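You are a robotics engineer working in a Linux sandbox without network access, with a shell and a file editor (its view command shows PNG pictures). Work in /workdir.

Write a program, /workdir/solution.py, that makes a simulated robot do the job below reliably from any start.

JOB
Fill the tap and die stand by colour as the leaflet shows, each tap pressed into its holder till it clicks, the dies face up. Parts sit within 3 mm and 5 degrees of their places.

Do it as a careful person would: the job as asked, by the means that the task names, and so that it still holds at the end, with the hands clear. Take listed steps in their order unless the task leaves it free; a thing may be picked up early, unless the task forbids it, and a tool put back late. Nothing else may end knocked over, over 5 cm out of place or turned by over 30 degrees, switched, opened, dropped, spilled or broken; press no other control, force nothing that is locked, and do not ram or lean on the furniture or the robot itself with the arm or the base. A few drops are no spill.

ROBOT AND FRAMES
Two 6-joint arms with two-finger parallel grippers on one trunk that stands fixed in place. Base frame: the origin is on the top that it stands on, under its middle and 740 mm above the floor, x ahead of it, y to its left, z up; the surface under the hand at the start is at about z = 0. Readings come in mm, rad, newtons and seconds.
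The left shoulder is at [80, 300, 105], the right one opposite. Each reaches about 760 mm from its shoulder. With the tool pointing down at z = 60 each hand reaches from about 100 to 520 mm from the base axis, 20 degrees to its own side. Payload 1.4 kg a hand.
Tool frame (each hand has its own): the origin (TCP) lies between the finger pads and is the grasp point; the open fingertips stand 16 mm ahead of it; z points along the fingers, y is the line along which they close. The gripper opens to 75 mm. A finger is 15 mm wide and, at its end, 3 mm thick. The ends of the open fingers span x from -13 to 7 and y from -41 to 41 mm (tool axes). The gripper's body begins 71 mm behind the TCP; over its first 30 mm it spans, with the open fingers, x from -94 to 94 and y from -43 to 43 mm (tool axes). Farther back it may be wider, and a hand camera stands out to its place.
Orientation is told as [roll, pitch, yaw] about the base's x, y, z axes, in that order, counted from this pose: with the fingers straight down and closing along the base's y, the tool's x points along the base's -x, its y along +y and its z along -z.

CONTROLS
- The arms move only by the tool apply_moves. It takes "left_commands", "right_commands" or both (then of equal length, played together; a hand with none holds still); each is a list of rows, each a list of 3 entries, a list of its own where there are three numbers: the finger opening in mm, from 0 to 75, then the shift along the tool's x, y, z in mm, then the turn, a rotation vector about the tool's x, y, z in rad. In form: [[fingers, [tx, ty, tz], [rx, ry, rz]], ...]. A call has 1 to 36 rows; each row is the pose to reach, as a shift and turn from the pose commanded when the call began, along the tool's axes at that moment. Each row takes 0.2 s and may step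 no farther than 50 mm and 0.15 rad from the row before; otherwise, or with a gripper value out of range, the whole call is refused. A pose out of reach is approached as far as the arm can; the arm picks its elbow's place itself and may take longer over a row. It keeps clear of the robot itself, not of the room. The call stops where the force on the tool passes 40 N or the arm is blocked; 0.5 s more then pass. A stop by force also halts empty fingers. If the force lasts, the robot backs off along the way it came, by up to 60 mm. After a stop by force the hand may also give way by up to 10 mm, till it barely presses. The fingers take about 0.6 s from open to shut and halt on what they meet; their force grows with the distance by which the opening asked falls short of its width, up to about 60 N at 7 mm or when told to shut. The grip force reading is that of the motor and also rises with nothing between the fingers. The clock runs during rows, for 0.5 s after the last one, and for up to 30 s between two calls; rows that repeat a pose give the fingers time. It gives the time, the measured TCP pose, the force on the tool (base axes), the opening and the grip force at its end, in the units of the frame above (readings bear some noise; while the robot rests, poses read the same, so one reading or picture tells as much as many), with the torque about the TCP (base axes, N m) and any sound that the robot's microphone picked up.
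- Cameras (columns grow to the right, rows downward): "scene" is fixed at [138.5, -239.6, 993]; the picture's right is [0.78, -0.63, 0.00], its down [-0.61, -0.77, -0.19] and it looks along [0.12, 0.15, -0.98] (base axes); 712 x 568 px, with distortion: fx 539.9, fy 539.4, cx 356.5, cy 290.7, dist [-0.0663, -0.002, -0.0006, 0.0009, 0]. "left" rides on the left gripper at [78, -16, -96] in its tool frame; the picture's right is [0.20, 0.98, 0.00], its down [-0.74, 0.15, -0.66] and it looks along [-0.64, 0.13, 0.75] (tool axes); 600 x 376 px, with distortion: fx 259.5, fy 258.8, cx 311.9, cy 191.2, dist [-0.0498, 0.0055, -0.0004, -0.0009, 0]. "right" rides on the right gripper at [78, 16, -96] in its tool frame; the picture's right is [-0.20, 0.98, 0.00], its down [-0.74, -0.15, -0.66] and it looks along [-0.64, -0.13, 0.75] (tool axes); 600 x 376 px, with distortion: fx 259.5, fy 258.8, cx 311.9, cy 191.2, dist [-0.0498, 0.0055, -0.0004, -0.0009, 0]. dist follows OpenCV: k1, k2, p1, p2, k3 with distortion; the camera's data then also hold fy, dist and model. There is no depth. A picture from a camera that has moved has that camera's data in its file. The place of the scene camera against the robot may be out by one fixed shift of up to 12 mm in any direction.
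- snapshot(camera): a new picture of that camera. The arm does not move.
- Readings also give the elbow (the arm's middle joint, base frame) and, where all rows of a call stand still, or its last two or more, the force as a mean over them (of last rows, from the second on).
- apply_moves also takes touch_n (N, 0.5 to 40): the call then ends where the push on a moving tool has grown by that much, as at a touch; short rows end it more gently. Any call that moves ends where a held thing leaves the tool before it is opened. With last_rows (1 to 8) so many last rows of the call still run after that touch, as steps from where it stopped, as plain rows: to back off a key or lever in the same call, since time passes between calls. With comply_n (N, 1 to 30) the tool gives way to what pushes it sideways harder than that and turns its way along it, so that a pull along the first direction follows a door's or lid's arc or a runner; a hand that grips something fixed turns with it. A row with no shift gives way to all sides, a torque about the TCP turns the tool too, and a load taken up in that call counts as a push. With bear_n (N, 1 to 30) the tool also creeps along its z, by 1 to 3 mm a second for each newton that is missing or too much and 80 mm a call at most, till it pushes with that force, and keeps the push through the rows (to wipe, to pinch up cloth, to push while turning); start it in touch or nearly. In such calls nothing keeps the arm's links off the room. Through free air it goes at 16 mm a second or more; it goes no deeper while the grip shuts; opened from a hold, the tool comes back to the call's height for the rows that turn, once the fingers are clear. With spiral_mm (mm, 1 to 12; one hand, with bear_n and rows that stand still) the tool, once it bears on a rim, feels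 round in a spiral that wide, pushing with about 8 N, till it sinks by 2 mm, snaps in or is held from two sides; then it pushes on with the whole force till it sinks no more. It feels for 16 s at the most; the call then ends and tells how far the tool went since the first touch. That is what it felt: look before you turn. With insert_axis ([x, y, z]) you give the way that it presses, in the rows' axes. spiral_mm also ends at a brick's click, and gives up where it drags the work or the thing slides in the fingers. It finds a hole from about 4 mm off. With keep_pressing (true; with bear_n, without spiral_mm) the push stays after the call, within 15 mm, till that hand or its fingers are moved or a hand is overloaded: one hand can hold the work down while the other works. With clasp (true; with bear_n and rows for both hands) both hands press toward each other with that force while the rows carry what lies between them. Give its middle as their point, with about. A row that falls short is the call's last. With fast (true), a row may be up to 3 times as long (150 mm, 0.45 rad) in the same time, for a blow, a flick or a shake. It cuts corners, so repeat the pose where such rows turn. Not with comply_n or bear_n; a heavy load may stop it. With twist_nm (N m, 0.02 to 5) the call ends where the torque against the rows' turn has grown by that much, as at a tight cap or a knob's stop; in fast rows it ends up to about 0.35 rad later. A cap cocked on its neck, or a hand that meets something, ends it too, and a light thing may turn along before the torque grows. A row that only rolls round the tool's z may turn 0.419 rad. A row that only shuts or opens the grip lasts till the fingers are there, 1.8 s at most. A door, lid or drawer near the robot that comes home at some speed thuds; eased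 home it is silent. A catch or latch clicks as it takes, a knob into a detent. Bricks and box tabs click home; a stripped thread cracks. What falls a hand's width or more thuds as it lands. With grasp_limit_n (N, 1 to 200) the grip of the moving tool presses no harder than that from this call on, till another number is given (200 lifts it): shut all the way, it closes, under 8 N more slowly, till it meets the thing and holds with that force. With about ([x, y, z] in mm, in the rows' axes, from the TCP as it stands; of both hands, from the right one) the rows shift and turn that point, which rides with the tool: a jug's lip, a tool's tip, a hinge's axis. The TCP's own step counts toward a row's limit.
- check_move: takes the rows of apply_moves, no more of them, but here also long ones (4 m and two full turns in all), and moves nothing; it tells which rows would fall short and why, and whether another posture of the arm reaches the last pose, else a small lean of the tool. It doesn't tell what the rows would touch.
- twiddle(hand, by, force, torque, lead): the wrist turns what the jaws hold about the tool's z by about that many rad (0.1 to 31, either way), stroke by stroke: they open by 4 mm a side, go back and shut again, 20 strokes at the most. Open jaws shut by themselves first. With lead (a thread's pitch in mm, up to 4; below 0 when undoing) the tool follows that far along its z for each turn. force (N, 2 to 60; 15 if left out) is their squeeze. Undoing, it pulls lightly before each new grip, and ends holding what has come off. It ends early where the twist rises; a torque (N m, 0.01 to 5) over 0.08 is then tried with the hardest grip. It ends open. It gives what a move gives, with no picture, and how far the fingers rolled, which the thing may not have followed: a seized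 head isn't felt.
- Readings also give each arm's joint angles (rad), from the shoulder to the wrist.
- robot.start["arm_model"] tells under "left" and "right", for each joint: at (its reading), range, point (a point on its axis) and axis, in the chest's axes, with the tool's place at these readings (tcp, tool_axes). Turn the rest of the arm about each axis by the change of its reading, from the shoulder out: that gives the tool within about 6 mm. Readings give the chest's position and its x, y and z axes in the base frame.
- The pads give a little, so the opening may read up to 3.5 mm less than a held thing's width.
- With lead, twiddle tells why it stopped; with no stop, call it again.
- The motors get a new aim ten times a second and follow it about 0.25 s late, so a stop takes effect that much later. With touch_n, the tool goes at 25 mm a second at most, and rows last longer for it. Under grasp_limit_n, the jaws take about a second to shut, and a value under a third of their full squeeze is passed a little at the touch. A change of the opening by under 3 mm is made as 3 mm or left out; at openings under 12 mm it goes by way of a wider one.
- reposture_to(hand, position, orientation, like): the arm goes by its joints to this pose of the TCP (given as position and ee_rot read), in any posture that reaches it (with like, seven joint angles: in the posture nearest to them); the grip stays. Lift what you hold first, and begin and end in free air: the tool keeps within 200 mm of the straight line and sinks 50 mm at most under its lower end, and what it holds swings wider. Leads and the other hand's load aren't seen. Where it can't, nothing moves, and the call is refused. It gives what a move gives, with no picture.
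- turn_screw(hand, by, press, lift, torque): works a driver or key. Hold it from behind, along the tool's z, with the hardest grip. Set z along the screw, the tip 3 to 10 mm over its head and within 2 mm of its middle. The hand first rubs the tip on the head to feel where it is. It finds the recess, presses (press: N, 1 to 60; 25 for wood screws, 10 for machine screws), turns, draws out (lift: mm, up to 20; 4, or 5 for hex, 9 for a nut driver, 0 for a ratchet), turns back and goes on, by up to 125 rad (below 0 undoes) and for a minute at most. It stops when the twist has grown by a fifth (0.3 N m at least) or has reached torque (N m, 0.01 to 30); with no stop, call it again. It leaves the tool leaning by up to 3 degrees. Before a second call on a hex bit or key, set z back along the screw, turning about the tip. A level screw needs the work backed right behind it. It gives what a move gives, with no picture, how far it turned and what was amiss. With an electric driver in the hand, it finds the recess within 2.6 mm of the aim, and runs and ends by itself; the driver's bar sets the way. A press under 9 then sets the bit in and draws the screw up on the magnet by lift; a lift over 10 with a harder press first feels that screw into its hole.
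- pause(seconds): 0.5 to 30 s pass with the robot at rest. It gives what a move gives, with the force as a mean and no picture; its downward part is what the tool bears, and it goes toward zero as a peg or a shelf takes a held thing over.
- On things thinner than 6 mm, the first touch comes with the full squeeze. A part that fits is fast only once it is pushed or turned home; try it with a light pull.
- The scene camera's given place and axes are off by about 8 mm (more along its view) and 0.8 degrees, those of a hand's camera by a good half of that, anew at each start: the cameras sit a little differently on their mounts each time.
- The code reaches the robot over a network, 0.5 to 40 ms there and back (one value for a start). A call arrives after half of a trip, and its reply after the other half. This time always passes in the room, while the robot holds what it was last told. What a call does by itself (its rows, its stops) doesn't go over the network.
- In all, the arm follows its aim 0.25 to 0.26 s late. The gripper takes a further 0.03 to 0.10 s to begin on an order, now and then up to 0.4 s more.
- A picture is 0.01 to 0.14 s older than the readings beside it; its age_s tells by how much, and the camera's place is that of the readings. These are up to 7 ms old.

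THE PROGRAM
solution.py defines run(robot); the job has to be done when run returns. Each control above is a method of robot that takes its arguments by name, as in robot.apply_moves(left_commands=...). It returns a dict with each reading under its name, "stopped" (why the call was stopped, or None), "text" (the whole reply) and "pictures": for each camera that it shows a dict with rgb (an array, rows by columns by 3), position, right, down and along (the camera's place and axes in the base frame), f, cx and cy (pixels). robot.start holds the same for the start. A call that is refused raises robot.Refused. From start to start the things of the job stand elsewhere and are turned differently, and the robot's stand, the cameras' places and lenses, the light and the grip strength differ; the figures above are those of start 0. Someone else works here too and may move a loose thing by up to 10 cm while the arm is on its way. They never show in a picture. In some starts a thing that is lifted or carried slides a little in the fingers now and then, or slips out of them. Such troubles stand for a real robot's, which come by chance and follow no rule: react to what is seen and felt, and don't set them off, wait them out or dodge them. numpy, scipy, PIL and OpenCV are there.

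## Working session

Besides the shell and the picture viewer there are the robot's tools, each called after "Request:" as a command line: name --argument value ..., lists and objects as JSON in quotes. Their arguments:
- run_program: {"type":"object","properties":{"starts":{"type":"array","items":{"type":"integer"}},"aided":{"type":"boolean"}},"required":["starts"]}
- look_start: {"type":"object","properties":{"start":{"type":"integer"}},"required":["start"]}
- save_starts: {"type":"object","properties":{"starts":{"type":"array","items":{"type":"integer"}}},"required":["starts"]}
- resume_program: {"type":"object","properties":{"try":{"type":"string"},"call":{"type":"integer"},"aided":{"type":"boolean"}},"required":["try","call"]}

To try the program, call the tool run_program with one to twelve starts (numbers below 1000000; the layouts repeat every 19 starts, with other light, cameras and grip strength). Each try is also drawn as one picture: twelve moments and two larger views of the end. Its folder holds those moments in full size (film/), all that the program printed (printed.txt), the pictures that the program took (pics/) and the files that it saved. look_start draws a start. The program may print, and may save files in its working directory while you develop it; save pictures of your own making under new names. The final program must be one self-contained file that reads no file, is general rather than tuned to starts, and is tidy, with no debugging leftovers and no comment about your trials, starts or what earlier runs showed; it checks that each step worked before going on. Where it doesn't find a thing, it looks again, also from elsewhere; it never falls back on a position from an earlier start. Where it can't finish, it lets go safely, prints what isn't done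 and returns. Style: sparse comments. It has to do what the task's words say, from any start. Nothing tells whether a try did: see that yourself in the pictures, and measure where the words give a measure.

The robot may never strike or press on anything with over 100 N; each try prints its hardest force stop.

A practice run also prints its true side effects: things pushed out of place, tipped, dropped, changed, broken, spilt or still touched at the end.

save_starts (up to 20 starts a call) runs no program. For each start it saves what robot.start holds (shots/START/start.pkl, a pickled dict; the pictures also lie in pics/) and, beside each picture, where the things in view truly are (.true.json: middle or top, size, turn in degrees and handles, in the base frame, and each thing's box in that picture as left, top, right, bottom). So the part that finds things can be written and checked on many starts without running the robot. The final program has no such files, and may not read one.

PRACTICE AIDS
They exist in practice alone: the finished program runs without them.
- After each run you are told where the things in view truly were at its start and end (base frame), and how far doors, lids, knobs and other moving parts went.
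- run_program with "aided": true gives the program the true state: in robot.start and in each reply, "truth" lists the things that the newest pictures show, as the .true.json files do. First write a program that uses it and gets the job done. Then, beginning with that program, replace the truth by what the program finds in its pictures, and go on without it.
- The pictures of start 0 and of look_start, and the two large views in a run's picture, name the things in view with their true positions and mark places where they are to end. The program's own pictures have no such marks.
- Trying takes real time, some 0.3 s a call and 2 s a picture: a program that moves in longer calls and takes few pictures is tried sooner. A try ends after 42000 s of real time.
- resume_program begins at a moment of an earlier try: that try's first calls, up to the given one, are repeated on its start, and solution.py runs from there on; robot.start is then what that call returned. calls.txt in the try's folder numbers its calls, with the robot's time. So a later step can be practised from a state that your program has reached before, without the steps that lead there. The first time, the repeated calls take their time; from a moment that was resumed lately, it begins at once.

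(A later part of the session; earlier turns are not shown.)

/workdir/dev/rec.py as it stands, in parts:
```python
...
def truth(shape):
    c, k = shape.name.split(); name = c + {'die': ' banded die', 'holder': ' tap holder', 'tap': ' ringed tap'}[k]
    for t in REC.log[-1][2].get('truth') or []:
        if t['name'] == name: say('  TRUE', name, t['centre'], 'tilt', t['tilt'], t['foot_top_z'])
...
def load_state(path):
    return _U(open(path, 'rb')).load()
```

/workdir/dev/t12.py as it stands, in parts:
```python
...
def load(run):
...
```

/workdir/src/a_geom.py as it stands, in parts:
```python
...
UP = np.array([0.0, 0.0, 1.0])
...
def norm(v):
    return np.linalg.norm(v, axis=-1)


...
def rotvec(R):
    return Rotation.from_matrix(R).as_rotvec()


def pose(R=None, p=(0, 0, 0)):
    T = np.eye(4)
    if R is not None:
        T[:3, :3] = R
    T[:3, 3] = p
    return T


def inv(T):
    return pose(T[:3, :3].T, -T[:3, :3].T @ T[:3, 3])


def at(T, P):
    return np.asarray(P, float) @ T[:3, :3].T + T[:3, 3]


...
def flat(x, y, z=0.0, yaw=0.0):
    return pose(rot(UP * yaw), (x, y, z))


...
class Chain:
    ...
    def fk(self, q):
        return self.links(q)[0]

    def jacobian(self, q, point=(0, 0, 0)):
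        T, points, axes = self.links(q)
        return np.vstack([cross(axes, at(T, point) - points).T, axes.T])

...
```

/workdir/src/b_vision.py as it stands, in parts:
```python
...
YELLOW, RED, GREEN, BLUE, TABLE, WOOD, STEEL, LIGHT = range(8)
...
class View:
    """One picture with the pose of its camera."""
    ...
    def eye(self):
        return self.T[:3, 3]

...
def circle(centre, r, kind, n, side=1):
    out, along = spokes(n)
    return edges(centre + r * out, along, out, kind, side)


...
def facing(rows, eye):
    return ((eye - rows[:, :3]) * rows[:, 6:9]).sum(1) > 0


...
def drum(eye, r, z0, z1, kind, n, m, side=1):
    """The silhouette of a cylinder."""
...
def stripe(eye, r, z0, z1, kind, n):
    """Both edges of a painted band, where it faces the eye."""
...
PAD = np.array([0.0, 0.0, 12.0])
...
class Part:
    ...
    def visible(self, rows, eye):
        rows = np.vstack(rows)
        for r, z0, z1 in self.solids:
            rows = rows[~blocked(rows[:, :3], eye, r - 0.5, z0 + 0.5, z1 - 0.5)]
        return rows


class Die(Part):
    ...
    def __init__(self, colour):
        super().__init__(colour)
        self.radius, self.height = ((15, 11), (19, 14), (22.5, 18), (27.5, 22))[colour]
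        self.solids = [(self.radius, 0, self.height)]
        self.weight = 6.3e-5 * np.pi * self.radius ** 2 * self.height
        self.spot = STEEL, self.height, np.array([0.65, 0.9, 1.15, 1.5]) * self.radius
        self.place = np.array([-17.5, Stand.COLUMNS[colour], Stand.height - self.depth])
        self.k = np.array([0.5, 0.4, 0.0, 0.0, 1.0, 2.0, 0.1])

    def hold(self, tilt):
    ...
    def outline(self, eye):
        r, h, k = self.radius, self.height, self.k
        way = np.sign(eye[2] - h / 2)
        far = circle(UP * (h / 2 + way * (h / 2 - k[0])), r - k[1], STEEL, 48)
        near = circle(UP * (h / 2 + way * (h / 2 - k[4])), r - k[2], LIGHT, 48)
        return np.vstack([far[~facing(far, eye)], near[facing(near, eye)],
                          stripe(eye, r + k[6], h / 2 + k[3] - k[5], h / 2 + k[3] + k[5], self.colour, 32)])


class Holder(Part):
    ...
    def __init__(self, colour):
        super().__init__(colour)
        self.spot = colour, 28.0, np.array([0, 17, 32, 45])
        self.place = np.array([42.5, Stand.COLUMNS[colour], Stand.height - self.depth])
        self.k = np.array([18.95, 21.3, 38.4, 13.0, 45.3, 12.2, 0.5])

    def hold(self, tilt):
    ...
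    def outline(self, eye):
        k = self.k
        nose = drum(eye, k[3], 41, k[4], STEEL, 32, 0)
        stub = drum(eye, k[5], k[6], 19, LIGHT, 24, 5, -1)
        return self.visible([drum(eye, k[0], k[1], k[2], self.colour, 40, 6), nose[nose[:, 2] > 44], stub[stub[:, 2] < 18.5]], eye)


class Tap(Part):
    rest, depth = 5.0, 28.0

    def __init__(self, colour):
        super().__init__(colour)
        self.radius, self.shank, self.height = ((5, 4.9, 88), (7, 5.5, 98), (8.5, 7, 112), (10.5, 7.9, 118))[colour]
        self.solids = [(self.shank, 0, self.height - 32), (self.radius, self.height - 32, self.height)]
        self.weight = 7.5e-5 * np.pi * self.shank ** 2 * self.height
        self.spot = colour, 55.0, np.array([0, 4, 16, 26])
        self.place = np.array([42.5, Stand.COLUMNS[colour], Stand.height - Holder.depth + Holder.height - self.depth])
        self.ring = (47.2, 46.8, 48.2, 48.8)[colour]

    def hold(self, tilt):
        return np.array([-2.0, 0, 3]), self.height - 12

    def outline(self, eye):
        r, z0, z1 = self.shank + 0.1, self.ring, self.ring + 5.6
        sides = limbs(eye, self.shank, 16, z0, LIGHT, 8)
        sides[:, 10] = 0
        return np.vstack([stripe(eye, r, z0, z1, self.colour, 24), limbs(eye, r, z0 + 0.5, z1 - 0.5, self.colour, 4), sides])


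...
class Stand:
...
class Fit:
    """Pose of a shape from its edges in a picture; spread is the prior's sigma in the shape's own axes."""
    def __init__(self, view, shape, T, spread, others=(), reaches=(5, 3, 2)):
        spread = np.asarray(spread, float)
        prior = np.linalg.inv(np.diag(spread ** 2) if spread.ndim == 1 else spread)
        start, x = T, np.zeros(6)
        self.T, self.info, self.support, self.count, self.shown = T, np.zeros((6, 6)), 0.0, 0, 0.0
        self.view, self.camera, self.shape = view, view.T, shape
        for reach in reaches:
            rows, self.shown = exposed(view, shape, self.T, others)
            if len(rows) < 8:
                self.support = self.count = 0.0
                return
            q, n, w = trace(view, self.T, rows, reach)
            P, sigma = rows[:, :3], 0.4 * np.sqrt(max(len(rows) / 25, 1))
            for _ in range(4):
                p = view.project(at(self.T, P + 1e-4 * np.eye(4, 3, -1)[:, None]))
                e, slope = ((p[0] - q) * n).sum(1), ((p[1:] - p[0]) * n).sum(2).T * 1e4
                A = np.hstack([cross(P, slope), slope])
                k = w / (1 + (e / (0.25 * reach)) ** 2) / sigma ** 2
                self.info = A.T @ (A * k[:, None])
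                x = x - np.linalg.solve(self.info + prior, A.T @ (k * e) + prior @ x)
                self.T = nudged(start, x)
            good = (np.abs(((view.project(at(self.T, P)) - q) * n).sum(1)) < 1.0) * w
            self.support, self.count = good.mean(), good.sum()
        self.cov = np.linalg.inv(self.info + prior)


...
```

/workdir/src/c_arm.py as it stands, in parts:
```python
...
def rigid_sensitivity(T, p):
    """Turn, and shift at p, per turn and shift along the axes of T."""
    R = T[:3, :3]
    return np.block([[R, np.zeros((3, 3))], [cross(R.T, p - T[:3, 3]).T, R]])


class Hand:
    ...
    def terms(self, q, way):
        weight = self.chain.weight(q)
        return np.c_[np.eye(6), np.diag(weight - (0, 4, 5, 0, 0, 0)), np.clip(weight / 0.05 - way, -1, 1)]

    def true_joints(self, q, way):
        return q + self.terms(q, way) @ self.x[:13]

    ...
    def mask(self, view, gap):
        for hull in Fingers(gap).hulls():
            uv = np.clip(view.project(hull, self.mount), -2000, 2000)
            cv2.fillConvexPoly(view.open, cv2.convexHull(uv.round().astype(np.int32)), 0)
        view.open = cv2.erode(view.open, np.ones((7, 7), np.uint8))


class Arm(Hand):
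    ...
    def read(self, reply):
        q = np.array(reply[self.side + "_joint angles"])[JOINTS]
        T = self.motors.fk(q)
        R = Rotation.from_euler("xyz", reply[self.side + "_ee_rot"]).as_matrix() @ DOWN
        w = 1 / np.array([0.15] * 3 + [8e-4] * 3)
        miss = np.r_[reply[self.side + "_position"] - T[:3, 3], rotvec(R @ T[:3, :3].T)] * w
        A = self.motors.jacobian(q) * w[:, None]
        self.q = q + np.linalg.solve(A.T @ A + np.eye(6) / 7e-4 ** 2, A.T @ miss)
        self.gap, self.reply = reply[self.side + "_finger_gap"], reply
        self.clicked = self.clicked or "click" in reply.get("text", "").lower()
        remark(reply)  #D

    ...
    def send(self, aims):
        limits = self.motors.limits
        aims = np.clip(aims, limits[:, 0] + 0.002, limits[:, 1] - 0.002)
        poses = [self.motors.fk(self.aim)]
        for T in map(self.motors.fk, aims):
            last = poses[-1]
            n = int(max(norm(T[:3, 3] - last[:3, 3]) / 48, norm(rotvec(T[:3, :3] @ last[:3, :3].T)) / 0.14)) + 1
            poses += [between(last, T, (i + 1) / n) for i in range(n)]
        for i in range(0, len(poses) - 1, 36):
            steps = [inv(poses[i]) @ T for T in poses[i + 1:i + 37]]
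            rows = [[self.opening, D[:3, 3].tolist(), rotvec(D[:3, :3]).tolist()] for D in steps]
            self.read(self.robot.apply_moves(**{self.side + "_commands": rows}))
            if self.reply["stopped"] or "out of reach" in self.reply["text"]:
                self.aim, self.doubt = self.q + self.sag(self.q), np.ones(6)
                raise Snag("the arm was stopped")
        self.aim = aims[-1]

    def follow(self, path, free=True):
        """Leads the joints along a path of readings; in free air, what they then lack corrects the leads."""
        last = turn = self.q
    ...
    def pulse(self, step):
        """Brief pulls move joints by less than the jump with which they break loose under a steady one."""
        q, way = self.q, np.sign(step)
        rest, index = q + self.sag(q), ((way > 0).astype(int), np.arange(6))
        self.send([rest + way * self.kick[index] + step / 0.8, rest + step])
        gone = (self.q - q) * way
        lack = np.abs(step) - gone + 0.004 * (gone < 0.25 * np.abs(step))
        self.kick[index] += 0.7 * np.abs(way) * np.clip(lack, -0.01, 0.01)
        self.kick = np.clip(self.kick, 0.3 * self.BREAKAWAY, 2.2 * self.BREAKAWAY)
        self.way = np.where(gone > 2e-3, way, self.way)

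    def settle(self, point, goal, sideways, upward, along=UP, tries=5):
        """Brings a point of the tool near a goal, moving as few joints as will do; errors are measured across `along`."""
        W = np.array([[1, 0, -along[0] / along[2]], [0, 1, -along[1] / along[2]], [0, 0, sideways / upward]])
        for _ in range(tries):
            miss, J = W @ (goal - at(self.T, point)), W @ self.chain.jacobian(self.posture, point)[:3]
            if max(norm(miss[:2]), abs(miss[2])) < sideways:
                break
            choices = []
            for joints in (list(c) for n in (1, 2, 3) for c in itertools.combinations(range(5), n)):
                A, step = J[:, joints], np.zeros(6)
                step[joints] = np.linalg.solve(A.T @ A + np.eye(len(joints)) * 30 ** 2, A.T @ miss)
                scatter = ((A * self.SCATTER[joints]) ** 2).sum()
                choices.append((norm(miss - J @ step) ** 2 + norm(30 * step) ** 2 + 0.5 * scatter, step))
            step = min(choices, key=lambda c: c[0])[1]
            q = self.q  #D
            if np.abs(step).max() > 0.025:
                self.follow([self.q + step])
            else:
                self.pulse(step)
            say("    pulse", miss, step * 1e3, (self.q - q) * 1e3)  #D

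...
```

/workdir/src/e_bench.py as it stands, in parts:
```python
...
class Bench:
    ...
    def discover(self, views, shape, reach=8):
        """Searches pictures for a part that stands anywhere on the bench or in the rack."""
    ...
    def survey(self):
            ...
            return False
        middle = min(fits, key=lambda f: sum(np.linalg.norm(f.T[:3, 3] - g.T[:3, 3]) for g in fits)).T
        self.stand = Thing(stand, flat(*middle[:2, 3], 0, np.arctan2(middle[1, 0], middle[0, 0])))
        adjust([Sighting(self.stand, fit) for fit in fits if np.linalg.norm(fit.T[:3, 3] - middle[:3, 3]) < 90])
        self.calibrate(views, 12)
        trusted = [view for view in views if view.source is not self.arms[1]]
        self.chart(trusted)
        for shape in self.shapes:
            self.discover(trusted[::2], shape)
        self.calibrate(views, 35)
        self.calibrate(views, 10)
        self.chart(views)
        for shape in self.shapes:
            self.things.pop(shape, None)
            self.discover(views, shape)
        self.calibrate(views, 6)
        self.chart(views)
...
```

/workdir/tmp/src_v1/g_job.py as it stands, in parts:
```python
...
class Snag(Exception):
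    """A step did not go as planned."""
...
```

View /workdir/runs/013_start95/film.png

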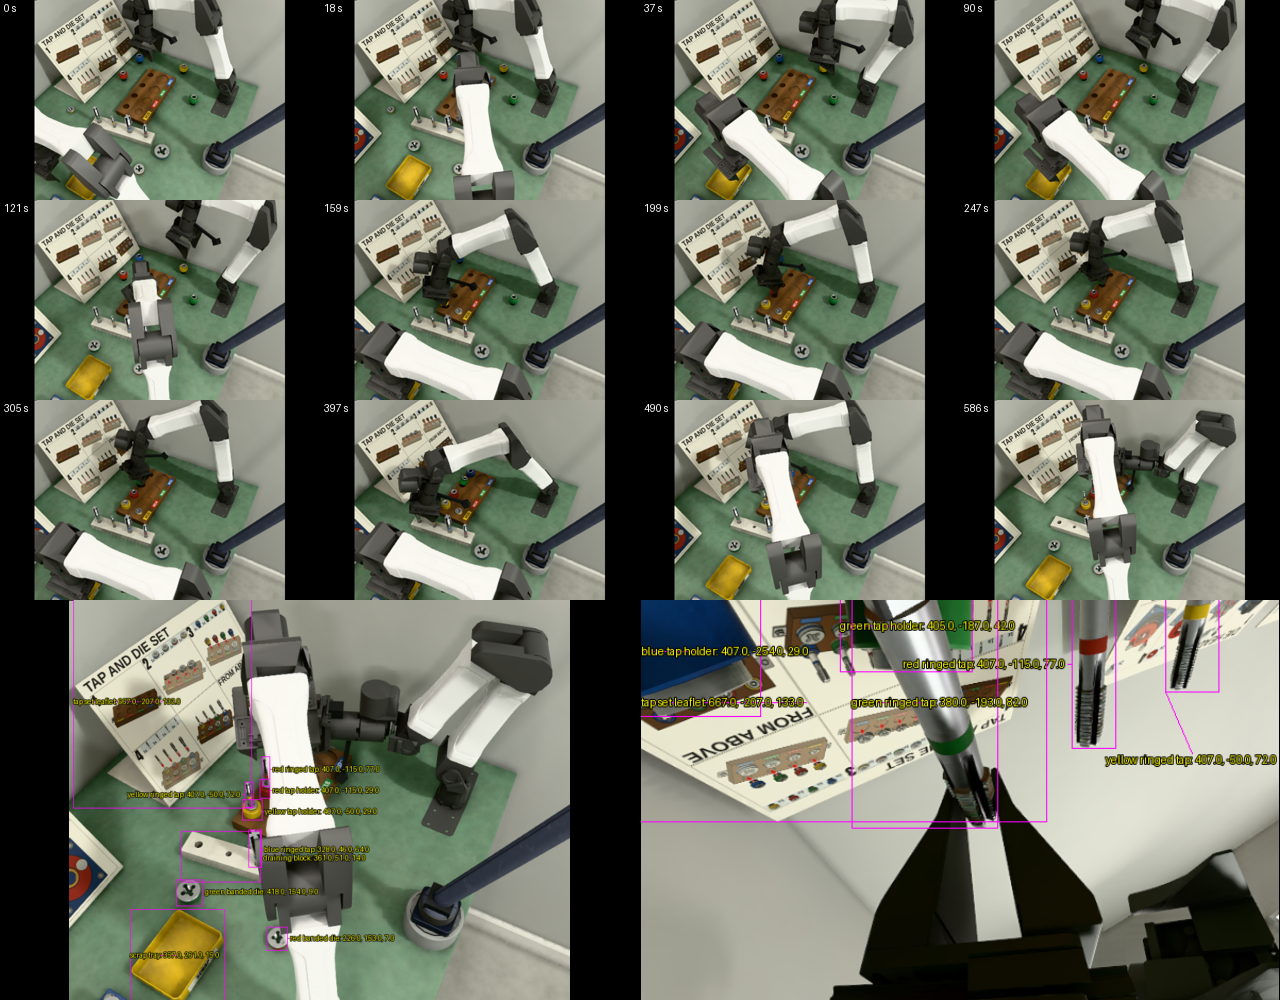

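```bash
cd /workdir; sed -n 236,382p runs/013_start95/notes.txt | grep -v "pulse\|stand \|ERR" | cut -c1-150; cat dev/t21.py; cat dev/lib.py
```

```text
 237   miss [6.5 9.7 0. ] -4.94 tilt 13.0
 243   in hand 0.4 20 [-0.2  0.  -0.2] [ 6.2 -2.6 -1.6]
 243   miss [-0.1  0.3  0. ] 0.83 tilt 0.3
 244   lower -5 [1.5 1.  2.4] lag [ 0.4 33.2 -5.3 -4.6 -0.1  0.2] [-4.7 -0.9  2.5]
 245   lower -9 [1.6 1.  2.2] lag [ -0.4  37.9   3.5 -12.3  -1.   -0.6] [-3.8 -0.2  3.8]
 246   lower -12 [1.6 1.3 2.3] lag [ -0.9  42.1  10.4 -18.7  -0.9   0.1] [-4.9 -2.   4.9]
 247   nudge [1.1 1.2 2.4]
 248   in hand 0.39 20 [-0.4  0.2 -0.1] [ 3.6 -7.2 -0.4]
 251   in hand 0.37 19 [-0.2  0.1 -0.3] [ 4.6 -7.8 -0.8]
 251   miss [0.9 0.9 0. ] -1.11 tilt 1.7
 254   in hand 0.35 18 [-0.3  0.4 -0.2] [-0.2 -9.7  1.3]
 254   miss [-0.5 -0.1  0. ] -1.45 tilt 1.3
 255   lower -5 [-0.2  0.9  2. ] lag [ 0.6 31.6 -4.3 -4.1 -0.9 -0.5] [-2.  -0.2  1.6]
 256   lower -9 [-0.2  0.9  1.9] lag [-0.2 43.5 -5.1 -2.9 -0.5 -0.1] [-3.1 -0.6  4.2]
 257   lower -12 [-0.4  1.   1.6] lag [-0.3 50.8 -4.1 -4.2 -0.2  0.1] [-3.3 -1.   5.1]
 258   nudge [-0.8  0.8  1.9]
 259   in hand 0.43 21 [ 0.   0.5 -0.6] [ 1.8 -2.4  0.6]
 262   SLID 0.58 29 [-13.6  -1.8   5. ] [   7.3 -346.4   -1.2]
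 262   miss [ -5.8 -14.5   0. ] -3.69 tilt 18.6
 268   SLID 0.64 30 [ 4.8  0.4 -0.2] [ -8.8 155.3   0.9]
 268   miss [2.2 4.2 0. ] -0.62 tilt 8.3
 271   in hand 0.53 25 [ 0.1 -0.  -0.2] [-1.2 -1.   0.1]
 271   miss [ 0.2 -0.3  0. ] -1.42 tilt 0.4
 272   lower -5 [ 0.6 -0.7 -1.4] lag [-0.4 24.  -4.7 -0.   2.7  0.3] [-3.3 -0.4 -0.4]
 273   lower -9 [ 0.6 -0.7 -1.6] lag [ 0.1 33.8 -3.1  0.5  3.8 -0.1] [-3.2 -0.9  1.3]
 274   lower -12 [ 0.6 -0.7 -1.8] lag [-0.2 41.8 -3.   0.1  2.7 -0.1] [-3.9 -0.5  2.5]
 275   nudge [ 0.3 -0.4 -1.9]
 276   in hand 0.61 28 [ 0.7 -0.  -0.6] [ 1.8  9.4 -0.4]
 279   SLID 0.56 31 [ 7.2  2.  -0.2] [-16.2 224.8   3.1]
 279   miss [2.4 4.6 0. ] -1.65 tilt 13.9
 283   in hand 0.37 21 [ 0.4 -0.4 -0.2] [ 5.3  7.5 -2.5]
 283   miss [-0.5  0.1  0. ] 0.73 tilt 0.6
 284   lower -5 [-2.  -2.8 -4.2] lag [-0.3 15.7 -4.9 -6.  -0.9 -1.1] [-0.9 -0.5 -1.4]
 285   lower -9 [-2.  -3.1 -4.4] lag [ 0.8 27.3 -5.5 -5.8 -0.4  0.2] [-2.4 -0.5  1.5]
 286   lower -12 [-2.  -3.3 -4.4] lag [ 0.3 35.7 -5.3 -5.1 -0.8 -0.1] [-3.1 -0.3  2.5]
 287   nudge [-6.2 -7.6 -9.4]
 288   in hand 0.19 10 [-0.5 -0.1  0.1] [ 0.7  1.3 -0.3]
 289   sink 12 [-5.7 -5.9 -8.5] lag [  6.  -21.9  22.3 -66.2 -36.7  21.7] [ 1.  -1.1  2.4] False
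 290   sink 19 [-5.7 -5.6 -9.6] lag [  5.1  23.9  39.7 -89.1 -37.6  19. ] [-2.9 -2.3  9.5] False
 291   sink 24 [-5.1 -7.2 -9.8] lag [  -0.8   30.7   50.6 -105.   -36.6   18.7] [-2.7 -1.3 12.9] False
 292   sink 24 [-5.6 -6.1 -9.7] lag [   6.2   34.1   46.3 -102.   -34.1   22.9] [-1.8 -4.  12.6] False
 295   TRUE green tap holder [ 404. -187.   42.] tilt 20 [13. 71.]
 296   seated? 0.36 22 0.82 [1.8 1.8 4.2] 0.3
 296 blue holder right (yaw -3 tilt 10) 2.8 [ 402.9 -256.     6. ]
 298   spot 0.8 65 [-0.3  0.4 -0.7]
 300   spot 0.78 60 [-0.4  1.2 -0.6]
 302   at grasp [0.6 1.1 0.6]
 303   spot 0.75 56 [-0.4 -0.5  0. ]
 304   gap 37.2 59.9
 305   in hand 0.62 32 [ 0.  -0.3  0. ] [10.5  1.7 -1.9]
 308   in hand 0.82 41 [-0.3 -0.1  0.3] [ 0.3 -2.3 -0.1]
 308   miss [0.1 2.3 0. ] -5.72 tilt 0.3
 315   in hand 0.7 36 [-0.2 -0.1  0.2] [0.1 0.5 0. ]
 315   miss [ 0.5 -0.7  0. ] -2.04 tilt 0.3
 321   in hand 0.72 37 [-0.5 -0.1  0.4] [-0.2 -4.3  0. ]
 321   miss [ 0.3 -0.3  0. ] 0.67 tilt 0.1
 322   lower -5 [ 0.1  0.1 -1.9] lag [ 0.  23.6 -4.2  2.8 -0.8  0.5] [-0.4 -0.5 -0.9]
 323   lower -9 [-0.1 -0.2 -5.3] lag [ 1.2 26.  -4.9  2.9  0.3 -0.5] [-0.3  0.  -1.3]
 324   sink 12 [  0.3   0.2 -13.2] lag [  3.6 -29.9  12.6 -14.7  14.1  14.3] [ 2.9  0.2 -0.8] False
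 325   sink 19 [ -0.1   0.3 -19.3] lag [ -1.9  16.   10.8 -15.2 -14.8 -12.4] [0.6 1.7 2.8] False
 326   sink 24 [  0.1  -0.4 -19.4] lag [ -5.5  20.5  24.9 -33.6  13.7 -13.2] [0.9 2.3 5.6] False
 329   TRUE blue tap holder [ 407. -254.   29.] tilt 0 [ 6. 52.]
 330   seated? 0.86 59 0.86 [ 0.9 -0.4  0.1] 0.2
 330 yellow tap right (yaw 34 tilt 20) 3.0 [404.9 -52.   24. ]
 332   spot 0.78 30 [-3.1  1.2  0.2]
 334   spot 0.82 31 [-3.7  1.   0.2]
 336   at grasp [ 0.2 -0.  -1. ]
 337   spot 0.88 33 [-1.4 -1.   0.4]
 338   gap 8.8 60.0
 339   in hand 0.82 33 [-0.   0.1 -0.4] [-0.7  4.4  0.3]
 343   in hand 0.87 35 [ 0.4 -0.  -0.3] [ 2.3  6.  -0.9]
 343   holder 0.69 39 [ 0.7 -0.3  0.4]
 344   witness holder 0.55 28 [-0.5 -0.6  0.6]
 344   witness tap 0.87 35 [ 0.8  0.3 -2. ]
 344   miss [ 1.6 -1.4  0. ] -3.23 tilt 2.3
 351   in hand 0.93 37 [ 0.4  0.  -0.3] [ 1.3  5.9 -0.5]
 351   holder 0.64 37 [ 0.4 -0.5  0.3]
 352   witness holder 0.6 29 [0.3 0.1 0.3]
 352   witness tap 0.81 32 [ 0.8  0.3 -1.9]
 352   miss [-1.9  1.1  0. ] 0.44 tilt 0.8
exec(open('/workdir/dev/lib.py').read())
run=sys.argv[1]; calls=[int(a) for a in sys.argv[2:]]
log=pickle.load(open(f'/workdir/runs/{run}/log.pkl','rb')); shown=pickle.load(open(f'/workdir/runs/{run}/shown.pkl','rb'))
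S={s.name:s for s in [k(c) for k in (Die,Holder,Tap) for c in range(4)]+[Stand()]}
ims=[];raw=[]
for n,tag,T,items in shown:
    if n in calls:
        pic=list(log[n][2]['pictures'].values())[0]
        v=View(pic); v.T=T
        its=[(S[a],b) for a,b in items]
        ims.append(overlay(v,its,its[0][1][:3,3]+UP*12,w=90,h=110,s=5))
        v.rgb=np.asarray(pic['rgb'],np.float32)
        raw.append(overlay(v,[],its[0][1][:3,3]+UP*12,w=90,h=110,s=5))
save('a.png',grid(ims+raw,len(ims)))
import glob,pickle,json,os,sys,time
_src=''.join(open(f).read() for f in sorted(glob.glob('/workdir/src/[a-z]_*.py')))
open('/workdir/tmp/all.py','w').write(_src)
exec(compile(_src,'/workdir/tmp/all.py','exec'))
exec(open('/workdir/dev/rec.py').read())
np.set_printoptions(precision=2,suppress=True,linewidth=170)
def save(name,im): cv2.imwrite('/workdir/tmp/'+name,np.clip(im,0,255).astype(np.uint8)[...,::-1] if im.ndim==3 else im)
def grid(ims,n):
    ims=list(ims)
    while len(ims)%n: ims.append(ims[0]*0)
    return np.vstack([np.hstack(ims[i:i+n]) for i in range(0,len(ims),n)])
def overlay(view,items,centre=None,w=130,h=110,s=4,others=()):
    if centre is None: x=y=0; w,h=view.size
    else:
        c=view.project(centre); x=int(np.clip(c[0]-w//2,0,view.size[0]-w)); y=int(np.clip(c[1]-h//2,0,view.size[1]-h))
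    im=cv2.resize(view.rgb[y:y+h,x:x+w]*(0.6+0.4*view.open[y:y+h,x:x+w,None]).astype(np.float32),None,fx=s,fy=s,interpolation=cv2.INTER_CUBIC).clip(0,255).astype(np.uint8)
    for shape,T in items:
        rows=exposed(view,shape,T,others)[0]
        if not len(rows): continue
        for p in view.project(at(T,rows[:,:3])):
            cv2.circle(im,tuple((((p-[x,y]+.5)*s-.5)*16).astype(int).tolist()),20 if s>1 else 12,(255,0,255),-1,cv2.LINE_AA,4)
    return im[::-1,::-1] if view.size[1]<400 else im
class Replay:
    class Refused(Exception): pass
    def __init__(s,run):
        s.log=pickle.load(open(glob.glob(f'/workdir/runs/{run}/log.pkl')[0],'rb')); s.start=s.log[0][2]; s.i=0
    def __getattr__(s,name):
        def call(**kw):
            s.i+=1; assert s.log[s.i][0]==name,(s.i,name,s.log[s.i][0]); return s.log[s.i][2]
        return call
TRUTH=pickle.load(open('/workdir/tmp/truth.pkl','rb'))
def tname(shape):
    c,k=shape.name.split(); return c+{'die':' banded die','holder':' tap holder','tap':' ringed tap'}[k]
def topmap(b):
    im=np.repeat(np.clip(255-b.ground.top*1.5,0,255)[...,None],3,2).astype(np.uint8).copy()
    im=cv2.resize(im,None,fx=2,fy=2,interpolation=cv2.INTER_NEAREST)
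    for s,t in b.things.items():
        p=((t.T[:2,3]-b.ground.grid[0,0])/2.5).astype(int); cv2.circle(im,(int(p[1]),int(p[0])),int(s.radius/2.5),[(220,200,0),(255,0,0),(0,170,0),(0,0,255)][s.colour],1)
    return im[::-1,::-1]
```

```bash
cd /workdir; export OMP_NUM_THREADS=1 OPENBLAS_NUM_THREADS=1; python3 dev/t21.py 013_start95 88 91 165 167
```

```text
(no output)
```

View /workdir/tmp/a.png

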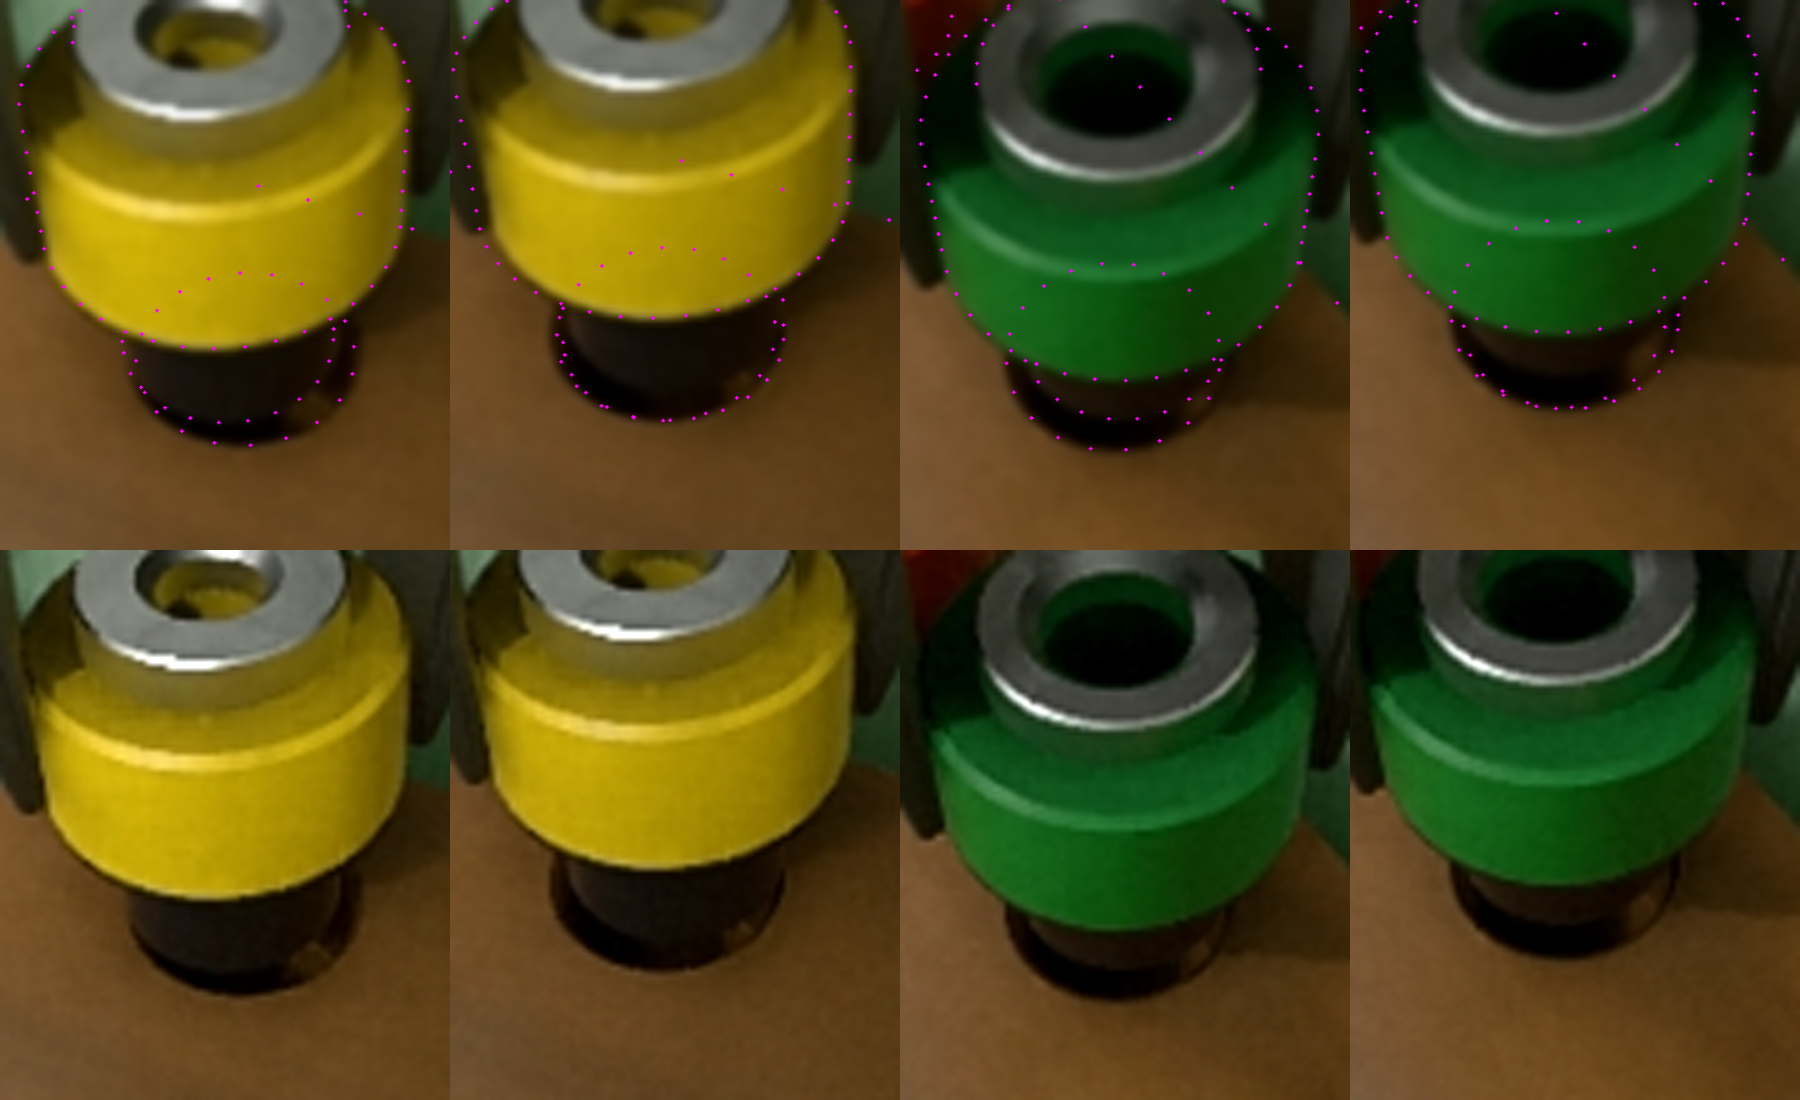

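```bash
cd /workdir; export OMP_NUM_THREADS=1 OPENBLAS_NUM_THREADS=1; cat > dev/t30.py <<'E'
exec(open('/workdir/dev/lib.py').read())
import glob
run=sys.argv[1]
log=pickle.load(open(f'/workdir/runs/{run}/log.pkl','rb')); shown=pickle.load(open(f'/workdir/runs/{run}/shown.pkl','rb'))
st=sorted(glob.glob(f'/workdir/runs/{run}/state_*.pkl'),key=lambda f:int(f.split('_')[-1][:-4]))
job=load_state(st[-1]); b=job.bench; arm=b.arms[0]
print(arm.x[:13]*1e3)
S={s.name:s for s in b.shapes+[Stand()]}
prev=None
for n,tag,T,items in shown:
    if tag!='seat' or 'right' not in log[n][2]['pictures']: continue
    k=max(i for i in range(n) if log[i][0]=='apply_moves' and 'right_commands' in log[i][1])
    arm.read(log[k][2]); q=arm.q.copy()
    v=View(log[n][2]['pictures']['right']); v.T=T; arm.mask(v,arm.gap)
    f=Fit(v,Stand(),items[1][1],[0.02]*3+[6]*3,[(S[items[0][0]],items[0][1])],(4,3,2))
    if f.count<50: prev=None; continue
    cam=b.stand.T@inv(f.T)@T
    nominal=arm.chain.fk(arm.true_joints(q,np.zeros(6)))@arm.mount
    p=at(b.stand.T,S[items[0][0]].place+UP*20)
    D=cam@inv(nominal); e=at(D,p)-p
    J=arm.chain.jacobian(q,at(inv(arm.chain.fk(q)),p))
    if prev is not None and prev[0]==items[0][0]:
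        dq=(q-prev[1])*1e3
        w=np.r_[1,1,1,150,150,150]
        x=np.linalg.lstsq(np.vstack([J*w[:,None],np.eye(6)*20]),np.r_[np.r_[e-prev[2],rotvec(D[:3,:3])-prev[3]]*w,np.zeros(6)],rcond=None)[0]
        print(n,'dq',dq.round(0),'extra',(x*1e3).round(0),'mm',(e-prev[2]).round(1))
    prev=items[0][0],q,e,rotvec(D[:3,:3])
E
python3 dev/t30.py 013_start95
```

```text
[-12.54   5.39  16.88 -18.66 -17.53 -10.79  -1.11   1.43   1.94   7.51   8.76   0.11   2.67]
88 dq [ -3.  -1.  51. -51.  -9.   5.] extra [ 6.  1. -0.  1. -2. -0.] mm [-1.9  2.1 -0.3]
91 dq [ 1. -0.  0.  0. 15. -1.] extra [-1. -0.  0. -1. -1.  1.] mm [ 0.2 -0.1 -0. ]
98 dq [   1. -119.  197. -203.   -1.    5.] extra [ 2.  1. -1.  1.  3.  1.] mm [-0.1  0.  -0.3]
103 dq [ 2.  8.  0.  2.  1. -0.] extra [-2. -4.  1. -3. -2. -1.] mm [0.8 0.2 1.3]
106 dq [ 1. -4. -6.  5.  0.  1.] extra [-0.  5. -2.  2.  1.  0.] mm [-0.2 -0.6 -1.6]
111 dq [  -1.  119. -213.  216.   -4.   -9.] extra [ 1. -2.  1.  0.  1.  0.] mm [-0.3  0.3  0.6]
139 dq [  7. -10.  27. -37. -14.   3.] extra [ 0. -3.  0.  2. -1. -2.] mm [-0.5  0.   1.1]
141 dq [-0.  5. -0. -3.  0. -0.] extra [-0.  2. -1. -1. -0.  0.] mm [ 0.3  0.2 -0.4]
165 dq [  3.  -1.  42. -27.   5.  -0.] extra [-3.  2. -1. -3. -2.  2.] mm [ 0.9 -0.2 -0.5]
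167 dq [-0.  0.  0. -0. -5. -0.] extra [-1.  2. -3.  2. -1. -1.] mm [ 0.1 -0.2 -0.1]
173 dq [ -54. -142.  183. -182. -119.  -44.] extra [ 3. -7. 10. -6. -0.  0.] mm [-1.1  0.8  0.1]
178 dq [ 1. 21.  1.  1. -1. -0.] extra [-1.  2. -5.  4.  2. -0.] mm [ 0.7 -0.8  0.6]
181 dq [ -1.  -4. -14.  29.   3.  -2.] extra [ 1.  1.  3. -2. -2.  2.] mm [-1.   0.5 -1.3]
188 dq [ -1. -10.   1. -21.  -8.  -2.] extra [-3. -2.  1. -1. -0. -1.] mm [ 0.5 -0.9  0.7]
193 dq [-0. 24. -0.  2. -2.  0.] extra [-0.  2. -6.  4.  2. -1.] mm [ 0.7 -0.3  0.8]
196 dq [  0.  -4. -40.  40.  -0.  -1.] extra [-0.  1.  4. -2.  0.  1.] mm [-0.5 -0.4 -1.2]
202 dq [  58.  114. -126.  130.  128.   53.] extra [ 4. -0. -2.  1. -1. -0.] mm [-0.1  1.7  0.5]
206 dq [ 2.  0. -0.  1. 17. -0.] extra [-3.  5. -6.  4. -1. -1.] mm [ 0.6 -0.7 -0.2]
210 dq [ -30.  -95.  115. -115.  -73.  -24.] extra [ 3. -5.  6. -3.  1.  1.] mm [-1.   0.8  0.3]
216 dq [ 0.  8.  0. -2. 11. -0.] extra [-0.  0. -0.  0.  0.  1.] mm [-0.1 -0.1 -0.2]
223 dq [-34. -62.  78. -85. -82. -26.] extra [ 2. -3.  5. -6.  1.  1.] mm [ 0.1  0.4 -0.3]
228 dq [ 4. 18.  0.  0.  0. -0.] extra [-5. -1. -3.  3. -1. -1.] mm [ 0.6 -1.4  1. ]
231 dq [ -3.  -3. -33.  36.   2.  -0.] extra [ 2.  3.  1. -1. -2.  0.] mm [-0.7  1.1 -1.3]
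237 dq [ 33.  57. -65.  61.  71.  26.] extra [-0.  2. -5.  4.  2. -0.] mm [ 0.3 -0.3  0.4]
243 dq [ -66. -140.  211. -232. -158.  -40.] extra [ 1. -3.  4. -4. -1. -0.] mm [-0.2  0.7  0.1]
248 dq [  1.  21. -24.  25.  -0.  -1.] extra [-0. -6.  4. -4.  1.  2.] mm [ 0.3 -0.1  1.2]
251 dq [  1.  -3. -11.  21.  -0.  -0.] extra [-2.  5.  0.  1. -1. -1.] mm [-0.4 -0.6 -1.7]
254 dq [-1. -0.  0. -6. -4.  0.] extra [ 1.  1. -2.  2.  0. -0.] mm [0.1 0.3 0.4]
259 dq [-0. 13. -1.  4.  0.  0.] extra [ 0. -6.  3. -4.  0.  1.] mm [0.5 0.3 1.2]
262 dq [ -2.  -4. -24.  21.  -0.   0.] extra [ 1.  7. -3.  3.  0. -0.] mm [-0.7  0.1 -1.7]
268 dq [  96.  189. -244.  262.  243.   74.] extra [-1.  3. -7.  5. -1. -2.] mm [ 0.5 -0.2  0.4]
271 dq [ -42. -105.  133. -136.  -99.  -31.] extra [-1. -2.  2. -0.  0. -0.] mm [-0.3 -0.4  0.2]
276 dq [-0. 24. -3.  4. -2. -0.] extra [-0. -2. -1.  1.  3.  1.] mm [ 0.4 -0.5  1.1]
279 dq [  1.  -4. -32.  31.   2.   0.] extra [-2.  5. -1.  1. -3. -1.] mm [-0.3 -0.3 -1.6]
283 dq [ -70. -186.  265. -264. -147.  -43.] extra [ 1. -3.  2. -3. -0.  1.] mm [0.2 0.6 0.5]
288 dq [-3. 33.  5. 10. 11. -2.] extra [ 1. -4.  2. -2.  0.  0.] mm [0.1 0.3 0.8]
```

```bash
cd /workdir; df -h . | tail -1; du -sh runs; python3 - <<'E'
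import pickle
log=pickle.load(open('runs/013_start95/log.pkl','rb'))
r=log[368][2]; print({k:v for k,v in r.items() if k not in('truth','text','pictures')}); print(r['text'][-400:])
print(log[515][2]['text'][:900])
T=pickle.load(open('tmp/truth.pkl','rb'))
print(type(T)); 
import itertools
k=list(T)[0]; print(k, list(T[k].items())[:2] if isinstance(T[k],dict) else T[k][:2])
print(sorted({(n,t['tilt']) for s in T for n,t in T[s].items() if t.get('tilt')}))
E
```

```text
/dev/vda        252G  4.2G   77G   6% /
816M	runs
{'stopped': None, 'clock': 430.9, 'left_position': [303.9, 78.5, 247.5], 'left_ee_rot': [-0.017, -0.527, -0.82], 'left_force': [-0.6, 0.9, -0.7], 'left_wrist_torque': [0.02, 0.06, 0.01], 'left_finger_gap': 74.4, 'left_gripper_force': 0.0, 'left_joint angles': [0.714, -0.002, 0.0, 1.368, 1.251, 1.501, -0.093], 'left_elbow': [75.1, 286.9, 368.9], 'right_position': [399.3, -54.1, 102.8], 'right_ee_rot': [0.005, -0.353, 0.623], 'right_force': [1.4, 0.8, 19.2], 'right_wrist_torque': [-0.09, 0.06, 0.02], 'right_finger_gap': 8.8, 'right_gripper_force': 59.6, 'right_joint angles': [0.625, 0.408, 0.0, 1.415, 0.963, 1.566, 0.002], 'right_elbow': [161.0, -227.0, 347.1], "right joints allow a turn about the tool's z of": [2.094, -2.094], 'chest position': [-0.1, -0.1, 105.1], 'chest axes': [[1.0, 0.0, 0.0003], [0.0, 1.0, 0.0], [-0.0003, 0.0, 1.0]], 'heard': 'snap'}
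_force: [1.4, 0.8, 19.2]
right_wrist_torque: [-0.09, 0.06, 0.02]
right_finger_gap: 8.8
right_gripper_force: 59.6
right_joint angles: [0.625, 0.408, 0.0, 1.415, 0.963, 1.566, 0.002]
right_elbow: [161.0, -227.0, 347.1]
right joints allow a turn about the tool's z of: [2.094, -2.094]
chest position: [-0.1, -0.1, 105.1]
chest axes: [[1.0, 0.0, 0.0003], [0.0, 1.0, 0.0], [-0.0003, 0.0, 1.0]]
heard: snap
clock: 586.1
left_position: [323.9, -39.6, 247.5]
left_ee_rot: [-0.017, -0.536, -0.981]
left_force: [-0.8, -0.3, 0.2]
left_wrist_torque: [-0.04, 0.0, 0.0]
left_finger_gap: 74.4
left_gripper_force: 0.1
left_joint angles: [0.894, 0.435, 0.0, 0.822, 1.351, 1.51, -0.075]
left_elbow: [142.0, 197.9, 344.0]
right_position: [397.0, -185.6, 121.2]
right_ee_rot: [1.265, -1.543, -0.876]
right_force: [-4.3, -2.0, 3.8]
right_wrist_torque: [-0.31, 1.0, 0.1]
right_finger_gap: 16.4
right_gripper_force: 60.1
right_joint angles: [0.267, -0.25, 0.0, 2.934, -1.107, 1.45, 0.026]
right_elbow: [17.1, -312.1, 361.1]
right joints allow a turn about the tool's z of: [1.745, -1.745]
chest position: [-0.1, -0.1, 105.1]
chest axes: [[1.0, 0.0, 0.0001], [0.0, 1.0, 0.0], [-0.0001, 0.0, 1.0]]
stops so far: 1, the hardest at 74 N
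stopped in row 4 (right hand): the force on the tool passed its limit at 74 N (the readings
<class 'dict'>
0 [('yellow tap holder', {'name': 'yellow tap holder', 'centre': [290.0, -361.0, 23.0], 'size': [38.0, 38.0, 46.0], 'yaw': 132.0, 'tilt': 0, 'foot_top_z': [0.0, 46.0]}), ('yellow banded die', {'name': 'yellow banded die', 'centre': [612.0, 63.0, 6.0], 'size': [30.0, 30.0, 11.0], 'yaw': -15.0, 'tilt': 0, 'foot_top_z': [0.0, 11.0], 'box': [72, 211, 104, 233]})]
[]
```

```bash
cd /workdir; python3 - <<'E'
import re
def sub(f,a,b,n=1):
    s=open(f).read(); assert s.count(a)>=1,(f,a); open(f,'w').write(s.replace(a,b) if n==0 else s.replace(a,b,n))
V='src/b_vision.py'; A='src/c_arm.py'; J='src/g_job.py'; B='src/e_bench.py'
sub(V,'''        self.k = np.array([0.5, 0.4, 0.0, 0.0, 1.0, 2.0, 0.1])
''','')
sub(V,'''        r, h, k = self.radius, self.height, self.k
        way = np.sign(eye[2] - h / 2)
        far = circle(UP * (h / 2 + way * (h / 2 - k[0])), r - k[1], STEEL, 48)
        near = circle(UP * (h / 2 + way * (h / 2 - k[4])), r - k[2], LIGHT, 48)
        return np.vstack([far[~facing(far, eye)], near[facing(near, eye)],
                          stripe(eye, r + k[6], h / 2 + k[3] - k[5], h / 2 + k[3] + k[5], self.colour, 32)])
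''','''        r, middle = self.radius, self.height / 2
        way = np.sign(eye[2] - middle)
        far = circle(UP * (middle + way * (middle - 0.5)), r - 0.4, STEEL, 48)
        near = circle(UP * (middle + way * (middle - 1.0)), r, LIGHT, 48)
        band = stripe(eye, r + 0.1, middle - 2, middle + 2, self.colour, 32)
        return np.vstack([far[~facing(far, eye)], near[facing(near, eye)], band])
''')
sub(V,'''        self.k = np.array([18.95, 21.3, 38.4, 13.0, 45.3, 12.2, 0.5])
''','')
sub(V,'''        k = self.k
        nose = drum(eye, k[3], 41, k[4], STEEL, 32, 0)
        stub = drum(eye, k[5], k[6], 19, LIGHT, 24, 5, -1)
        return self.visible([drum(eye, k[0], k[1], k[2], self.colour, 40, 6), nose[nose[:, 2] > 44], stub[stub[:, 2] < 18.5]], eye)
''','''        nose, lip = drum(eye, 13, 41, 45.3, STEEL, 32, 0), circle(UP * 45.2, 13, LIGHT, 32)
        stub = drum(eye, 12.2, 0.5, 19, LIGHT, 24, 5, -1)
        rows = [drum(eye, 18.95, 21.3, 38.4, self.colour, 40, 6), nose[nose[:, 2] > 44], stub[stub[:, 2] < 18.5]]
        return self.visible(rows + [lip[facing(lip, eye) & (eye[2] > 46 + 0.4 * norm(eye))]], eye)
''')
sub(V,'rest, depth = 5.0, 28.0','rest, depth = 5.0, 24.0')
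sub(V,"self.view, self.camera, self.shape = view, view.T, shape\n","self.view, self.camera, self.shape = view, view.T, shape\n")
sub(V,"        self.cov = np.linalg.inv(self.info + prior)\n","")
sub(A,"np.clip(weight / 0.05 - way, -1, 1)]","np.clip(weight / 0.05 - way * (1, 0, 0, 0, 0, 1), -1, 1)]")
sub(A,'''self.clicked or "click" in reply.get("text", "").lower()''','''self.clicked or any(word in str(reply.get("heard")) for word in ("snap", "click"))''')
sub(A,"        self.way = np.where(gone > 2e-3, way, self.way)\n","")
sub(A,'''                raise Snag("the arm was stopped")
        self.aim = aims[-1]
''','''                raise Snag("the arm was stopped")
        self.aim = aims[-1]
        if self.load and self.gap < 3:
            raise Snag("the part slipped out")
''')
sub(A,'''        for _ in range(tries):
            miss, J = W @ (goal - at(self.T, point)), W @ self.chain.jacobian(self.posture, point)[:3]
            if max(norm(miss[:2]), abs(miss[2])) < sideways:
                break
''','''        misses = []
        for _ in range(tries):
            miss, J = W @ (goal - at(self.T, point)), W @ self.chain.jacobian(self.posture, point)[:3]
            misses.append(max(norm(miss[:2]), abs(miss[2])))
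            if misses[-1] < sideways or len(misses) > 2 and min(misses) > max(2.5, 0.8 * misses[0]):
                break
''')
sub(B,"self.discover(trusted[::2], shape)","self.discover(trusted[::2] + trusted[-11::2], shape)") if False else None
E
cat > dev/t31.py <<'E'
exec(open('/workdir/dev/lib.py').read())
import glob
run=sys.argv[1]
log=pickle.load(open(f'/workdir/runs/{run}/log.pkl','rb')); shown=pickle.load(open(f'/workdir/runs/{run}/shown.pkl','rb'))
st=sorted(glob.glob(f'/workdir/runs/{run}/state_*.pkl'),key=lambda f:int(f.split('_')[-1][:-4]))
job=load_state(st[-1]); b=job.bench
S={s.name:s for s in b.shapes+[Stand()]}
for n,tag,T,items in shown:
    if tag not in('seat','gripped') or 'holder' not in items[0][0] or n>282 and n<300: continue
    side=list(log[n][2]['pictures'])[0]; arm=b.arms[side=='left']
    v=View(log[n][2]['pictures'][side]); v.T=T; arm.mask(v,37)
    G=T@inv(arm.mount); shape=S[items[0][0]]
    if tag=='gripped': held=inv(G)@items[0][1]
    Gp=G@pose(None,PAD); out=[]
    for sh,tu in ((0.8,0.012),(3,0.08)):
        P=G@held
        Sg=np.kron(np.eye(2),P[:3,:3].T)@rigid_sensitivity(Gp,P[:3,3])
        f=Fit(v,shape,P,Sg@np.diag(np.square([0.01,tu,0.01,sh,0.5,sh]))@Sg.T,[(Plinth,P@flat(0,0,-8))],(4,3,2))
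        D=inv(G)@f.T; out+=[round(f.support,2),round(f.count),(D[:3,3]-held[:3,3]).round(1),round(rotvec(D[:3,:3]@held[:3,:3].T)[1]*1e3)]
    if tag=='gripped' or n%3==0: print(n,tag,shape.name,*out)
E
export OMP_NUM_THREADS=1 OPENBLAS_NUM_THREADS=1; python3 dev/t31.py 013_start95
```

```text
78 gripped yellow holder 0.91 45 [-0.1  0.1  0. ] 0 0.91 45 [-0.1  0.1  0.1] 0
81 seat yellow holder 0.83 42 [-0.3 -0.1  0.2] -5 0.81 42 [-0.4 -0.1  0.2] -7
111 seat yellow holder 0.82 42 [-0.4 -0.1  0.2] -8 0.8 41 [-0.5 -0.1  0.3] -11
131 gripped red holder 0.53 19 [ 0.  -0.1 -0.2] -2 0.53 19 [ 0.  -0.1 -0.3] -4
141 seat red holder 0.85 31 [ 0.6  0.2 -0.5] 6 0.87 31 [ 1.9  0.4 -1.6] 28
159 gripped green holder 0.45 23 [-0.1  0.3  0.1] -5 0.42 22 [-0.   0.3 -0.6] -13
162 seat green holder 0.77 41 [-0.6 -0.3  0.6] -7 0.75 40 [-0.8 -0.3  0.7] -9
165 seat green holder 0.75 40 [-0.5 -0.2  0.5] -8 0.74 39 [-0.7 -0.2  0.6] -10
210 seat green holder 0.69 36 [-0.7 -0.   0.2] -11 0.69 36 [-0.9 -0.   0.3] -15
216 seat green holder 0.67 35 [-0.7 -0.1  0.2] -11 0.68 36 [-0.9 -0.1  0.3] -15
228 seat green holder 0.74 39 [-0.7 -0.1  0.2] -11 0.73 39 [-0.9 -0.1  0.3] -15
231 seat green holder 0.74 39 [-0.7 -0.3  0.2] -12 0.73 38 [-1.  -0.3  0.3] -17
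237 seat green holder 0.7 37 [-0.8 -0.1  0.3] -12 0.74 39 [-1.1 -0.   0.4] -17
243 seat green holder 0.67 36 [-0.8 -0.2  0.1] -15 0.68 36 [-1.  -0.2  0.2] -20
276 seat green holder 0.59 31 [-0.9  0.1 -0.2] -20 0.61 33 [-1.2  0.1 -0.2] -27
279 seat green holder 0.64 34 [-1.2 -0.1 -0. ] -22 0.64 34 [-1.4 -0.1 -0. ] -29
305 gripped blue holder 0.61 32 [-0.2  0.2  0.3] -2 0.58 30 [-0.4  0.1  0.6] -3
315 seat blue holder 0.85 44 [-0.6 -0.1  0.4] -8 0.85 44 [-0.8 -0.1  0.5] -11
321 seat blue holder 0.88 46 [-0.6 -0.   0.5] -8 0.88 46 [-0.8 -0.1  0.6] -11
```

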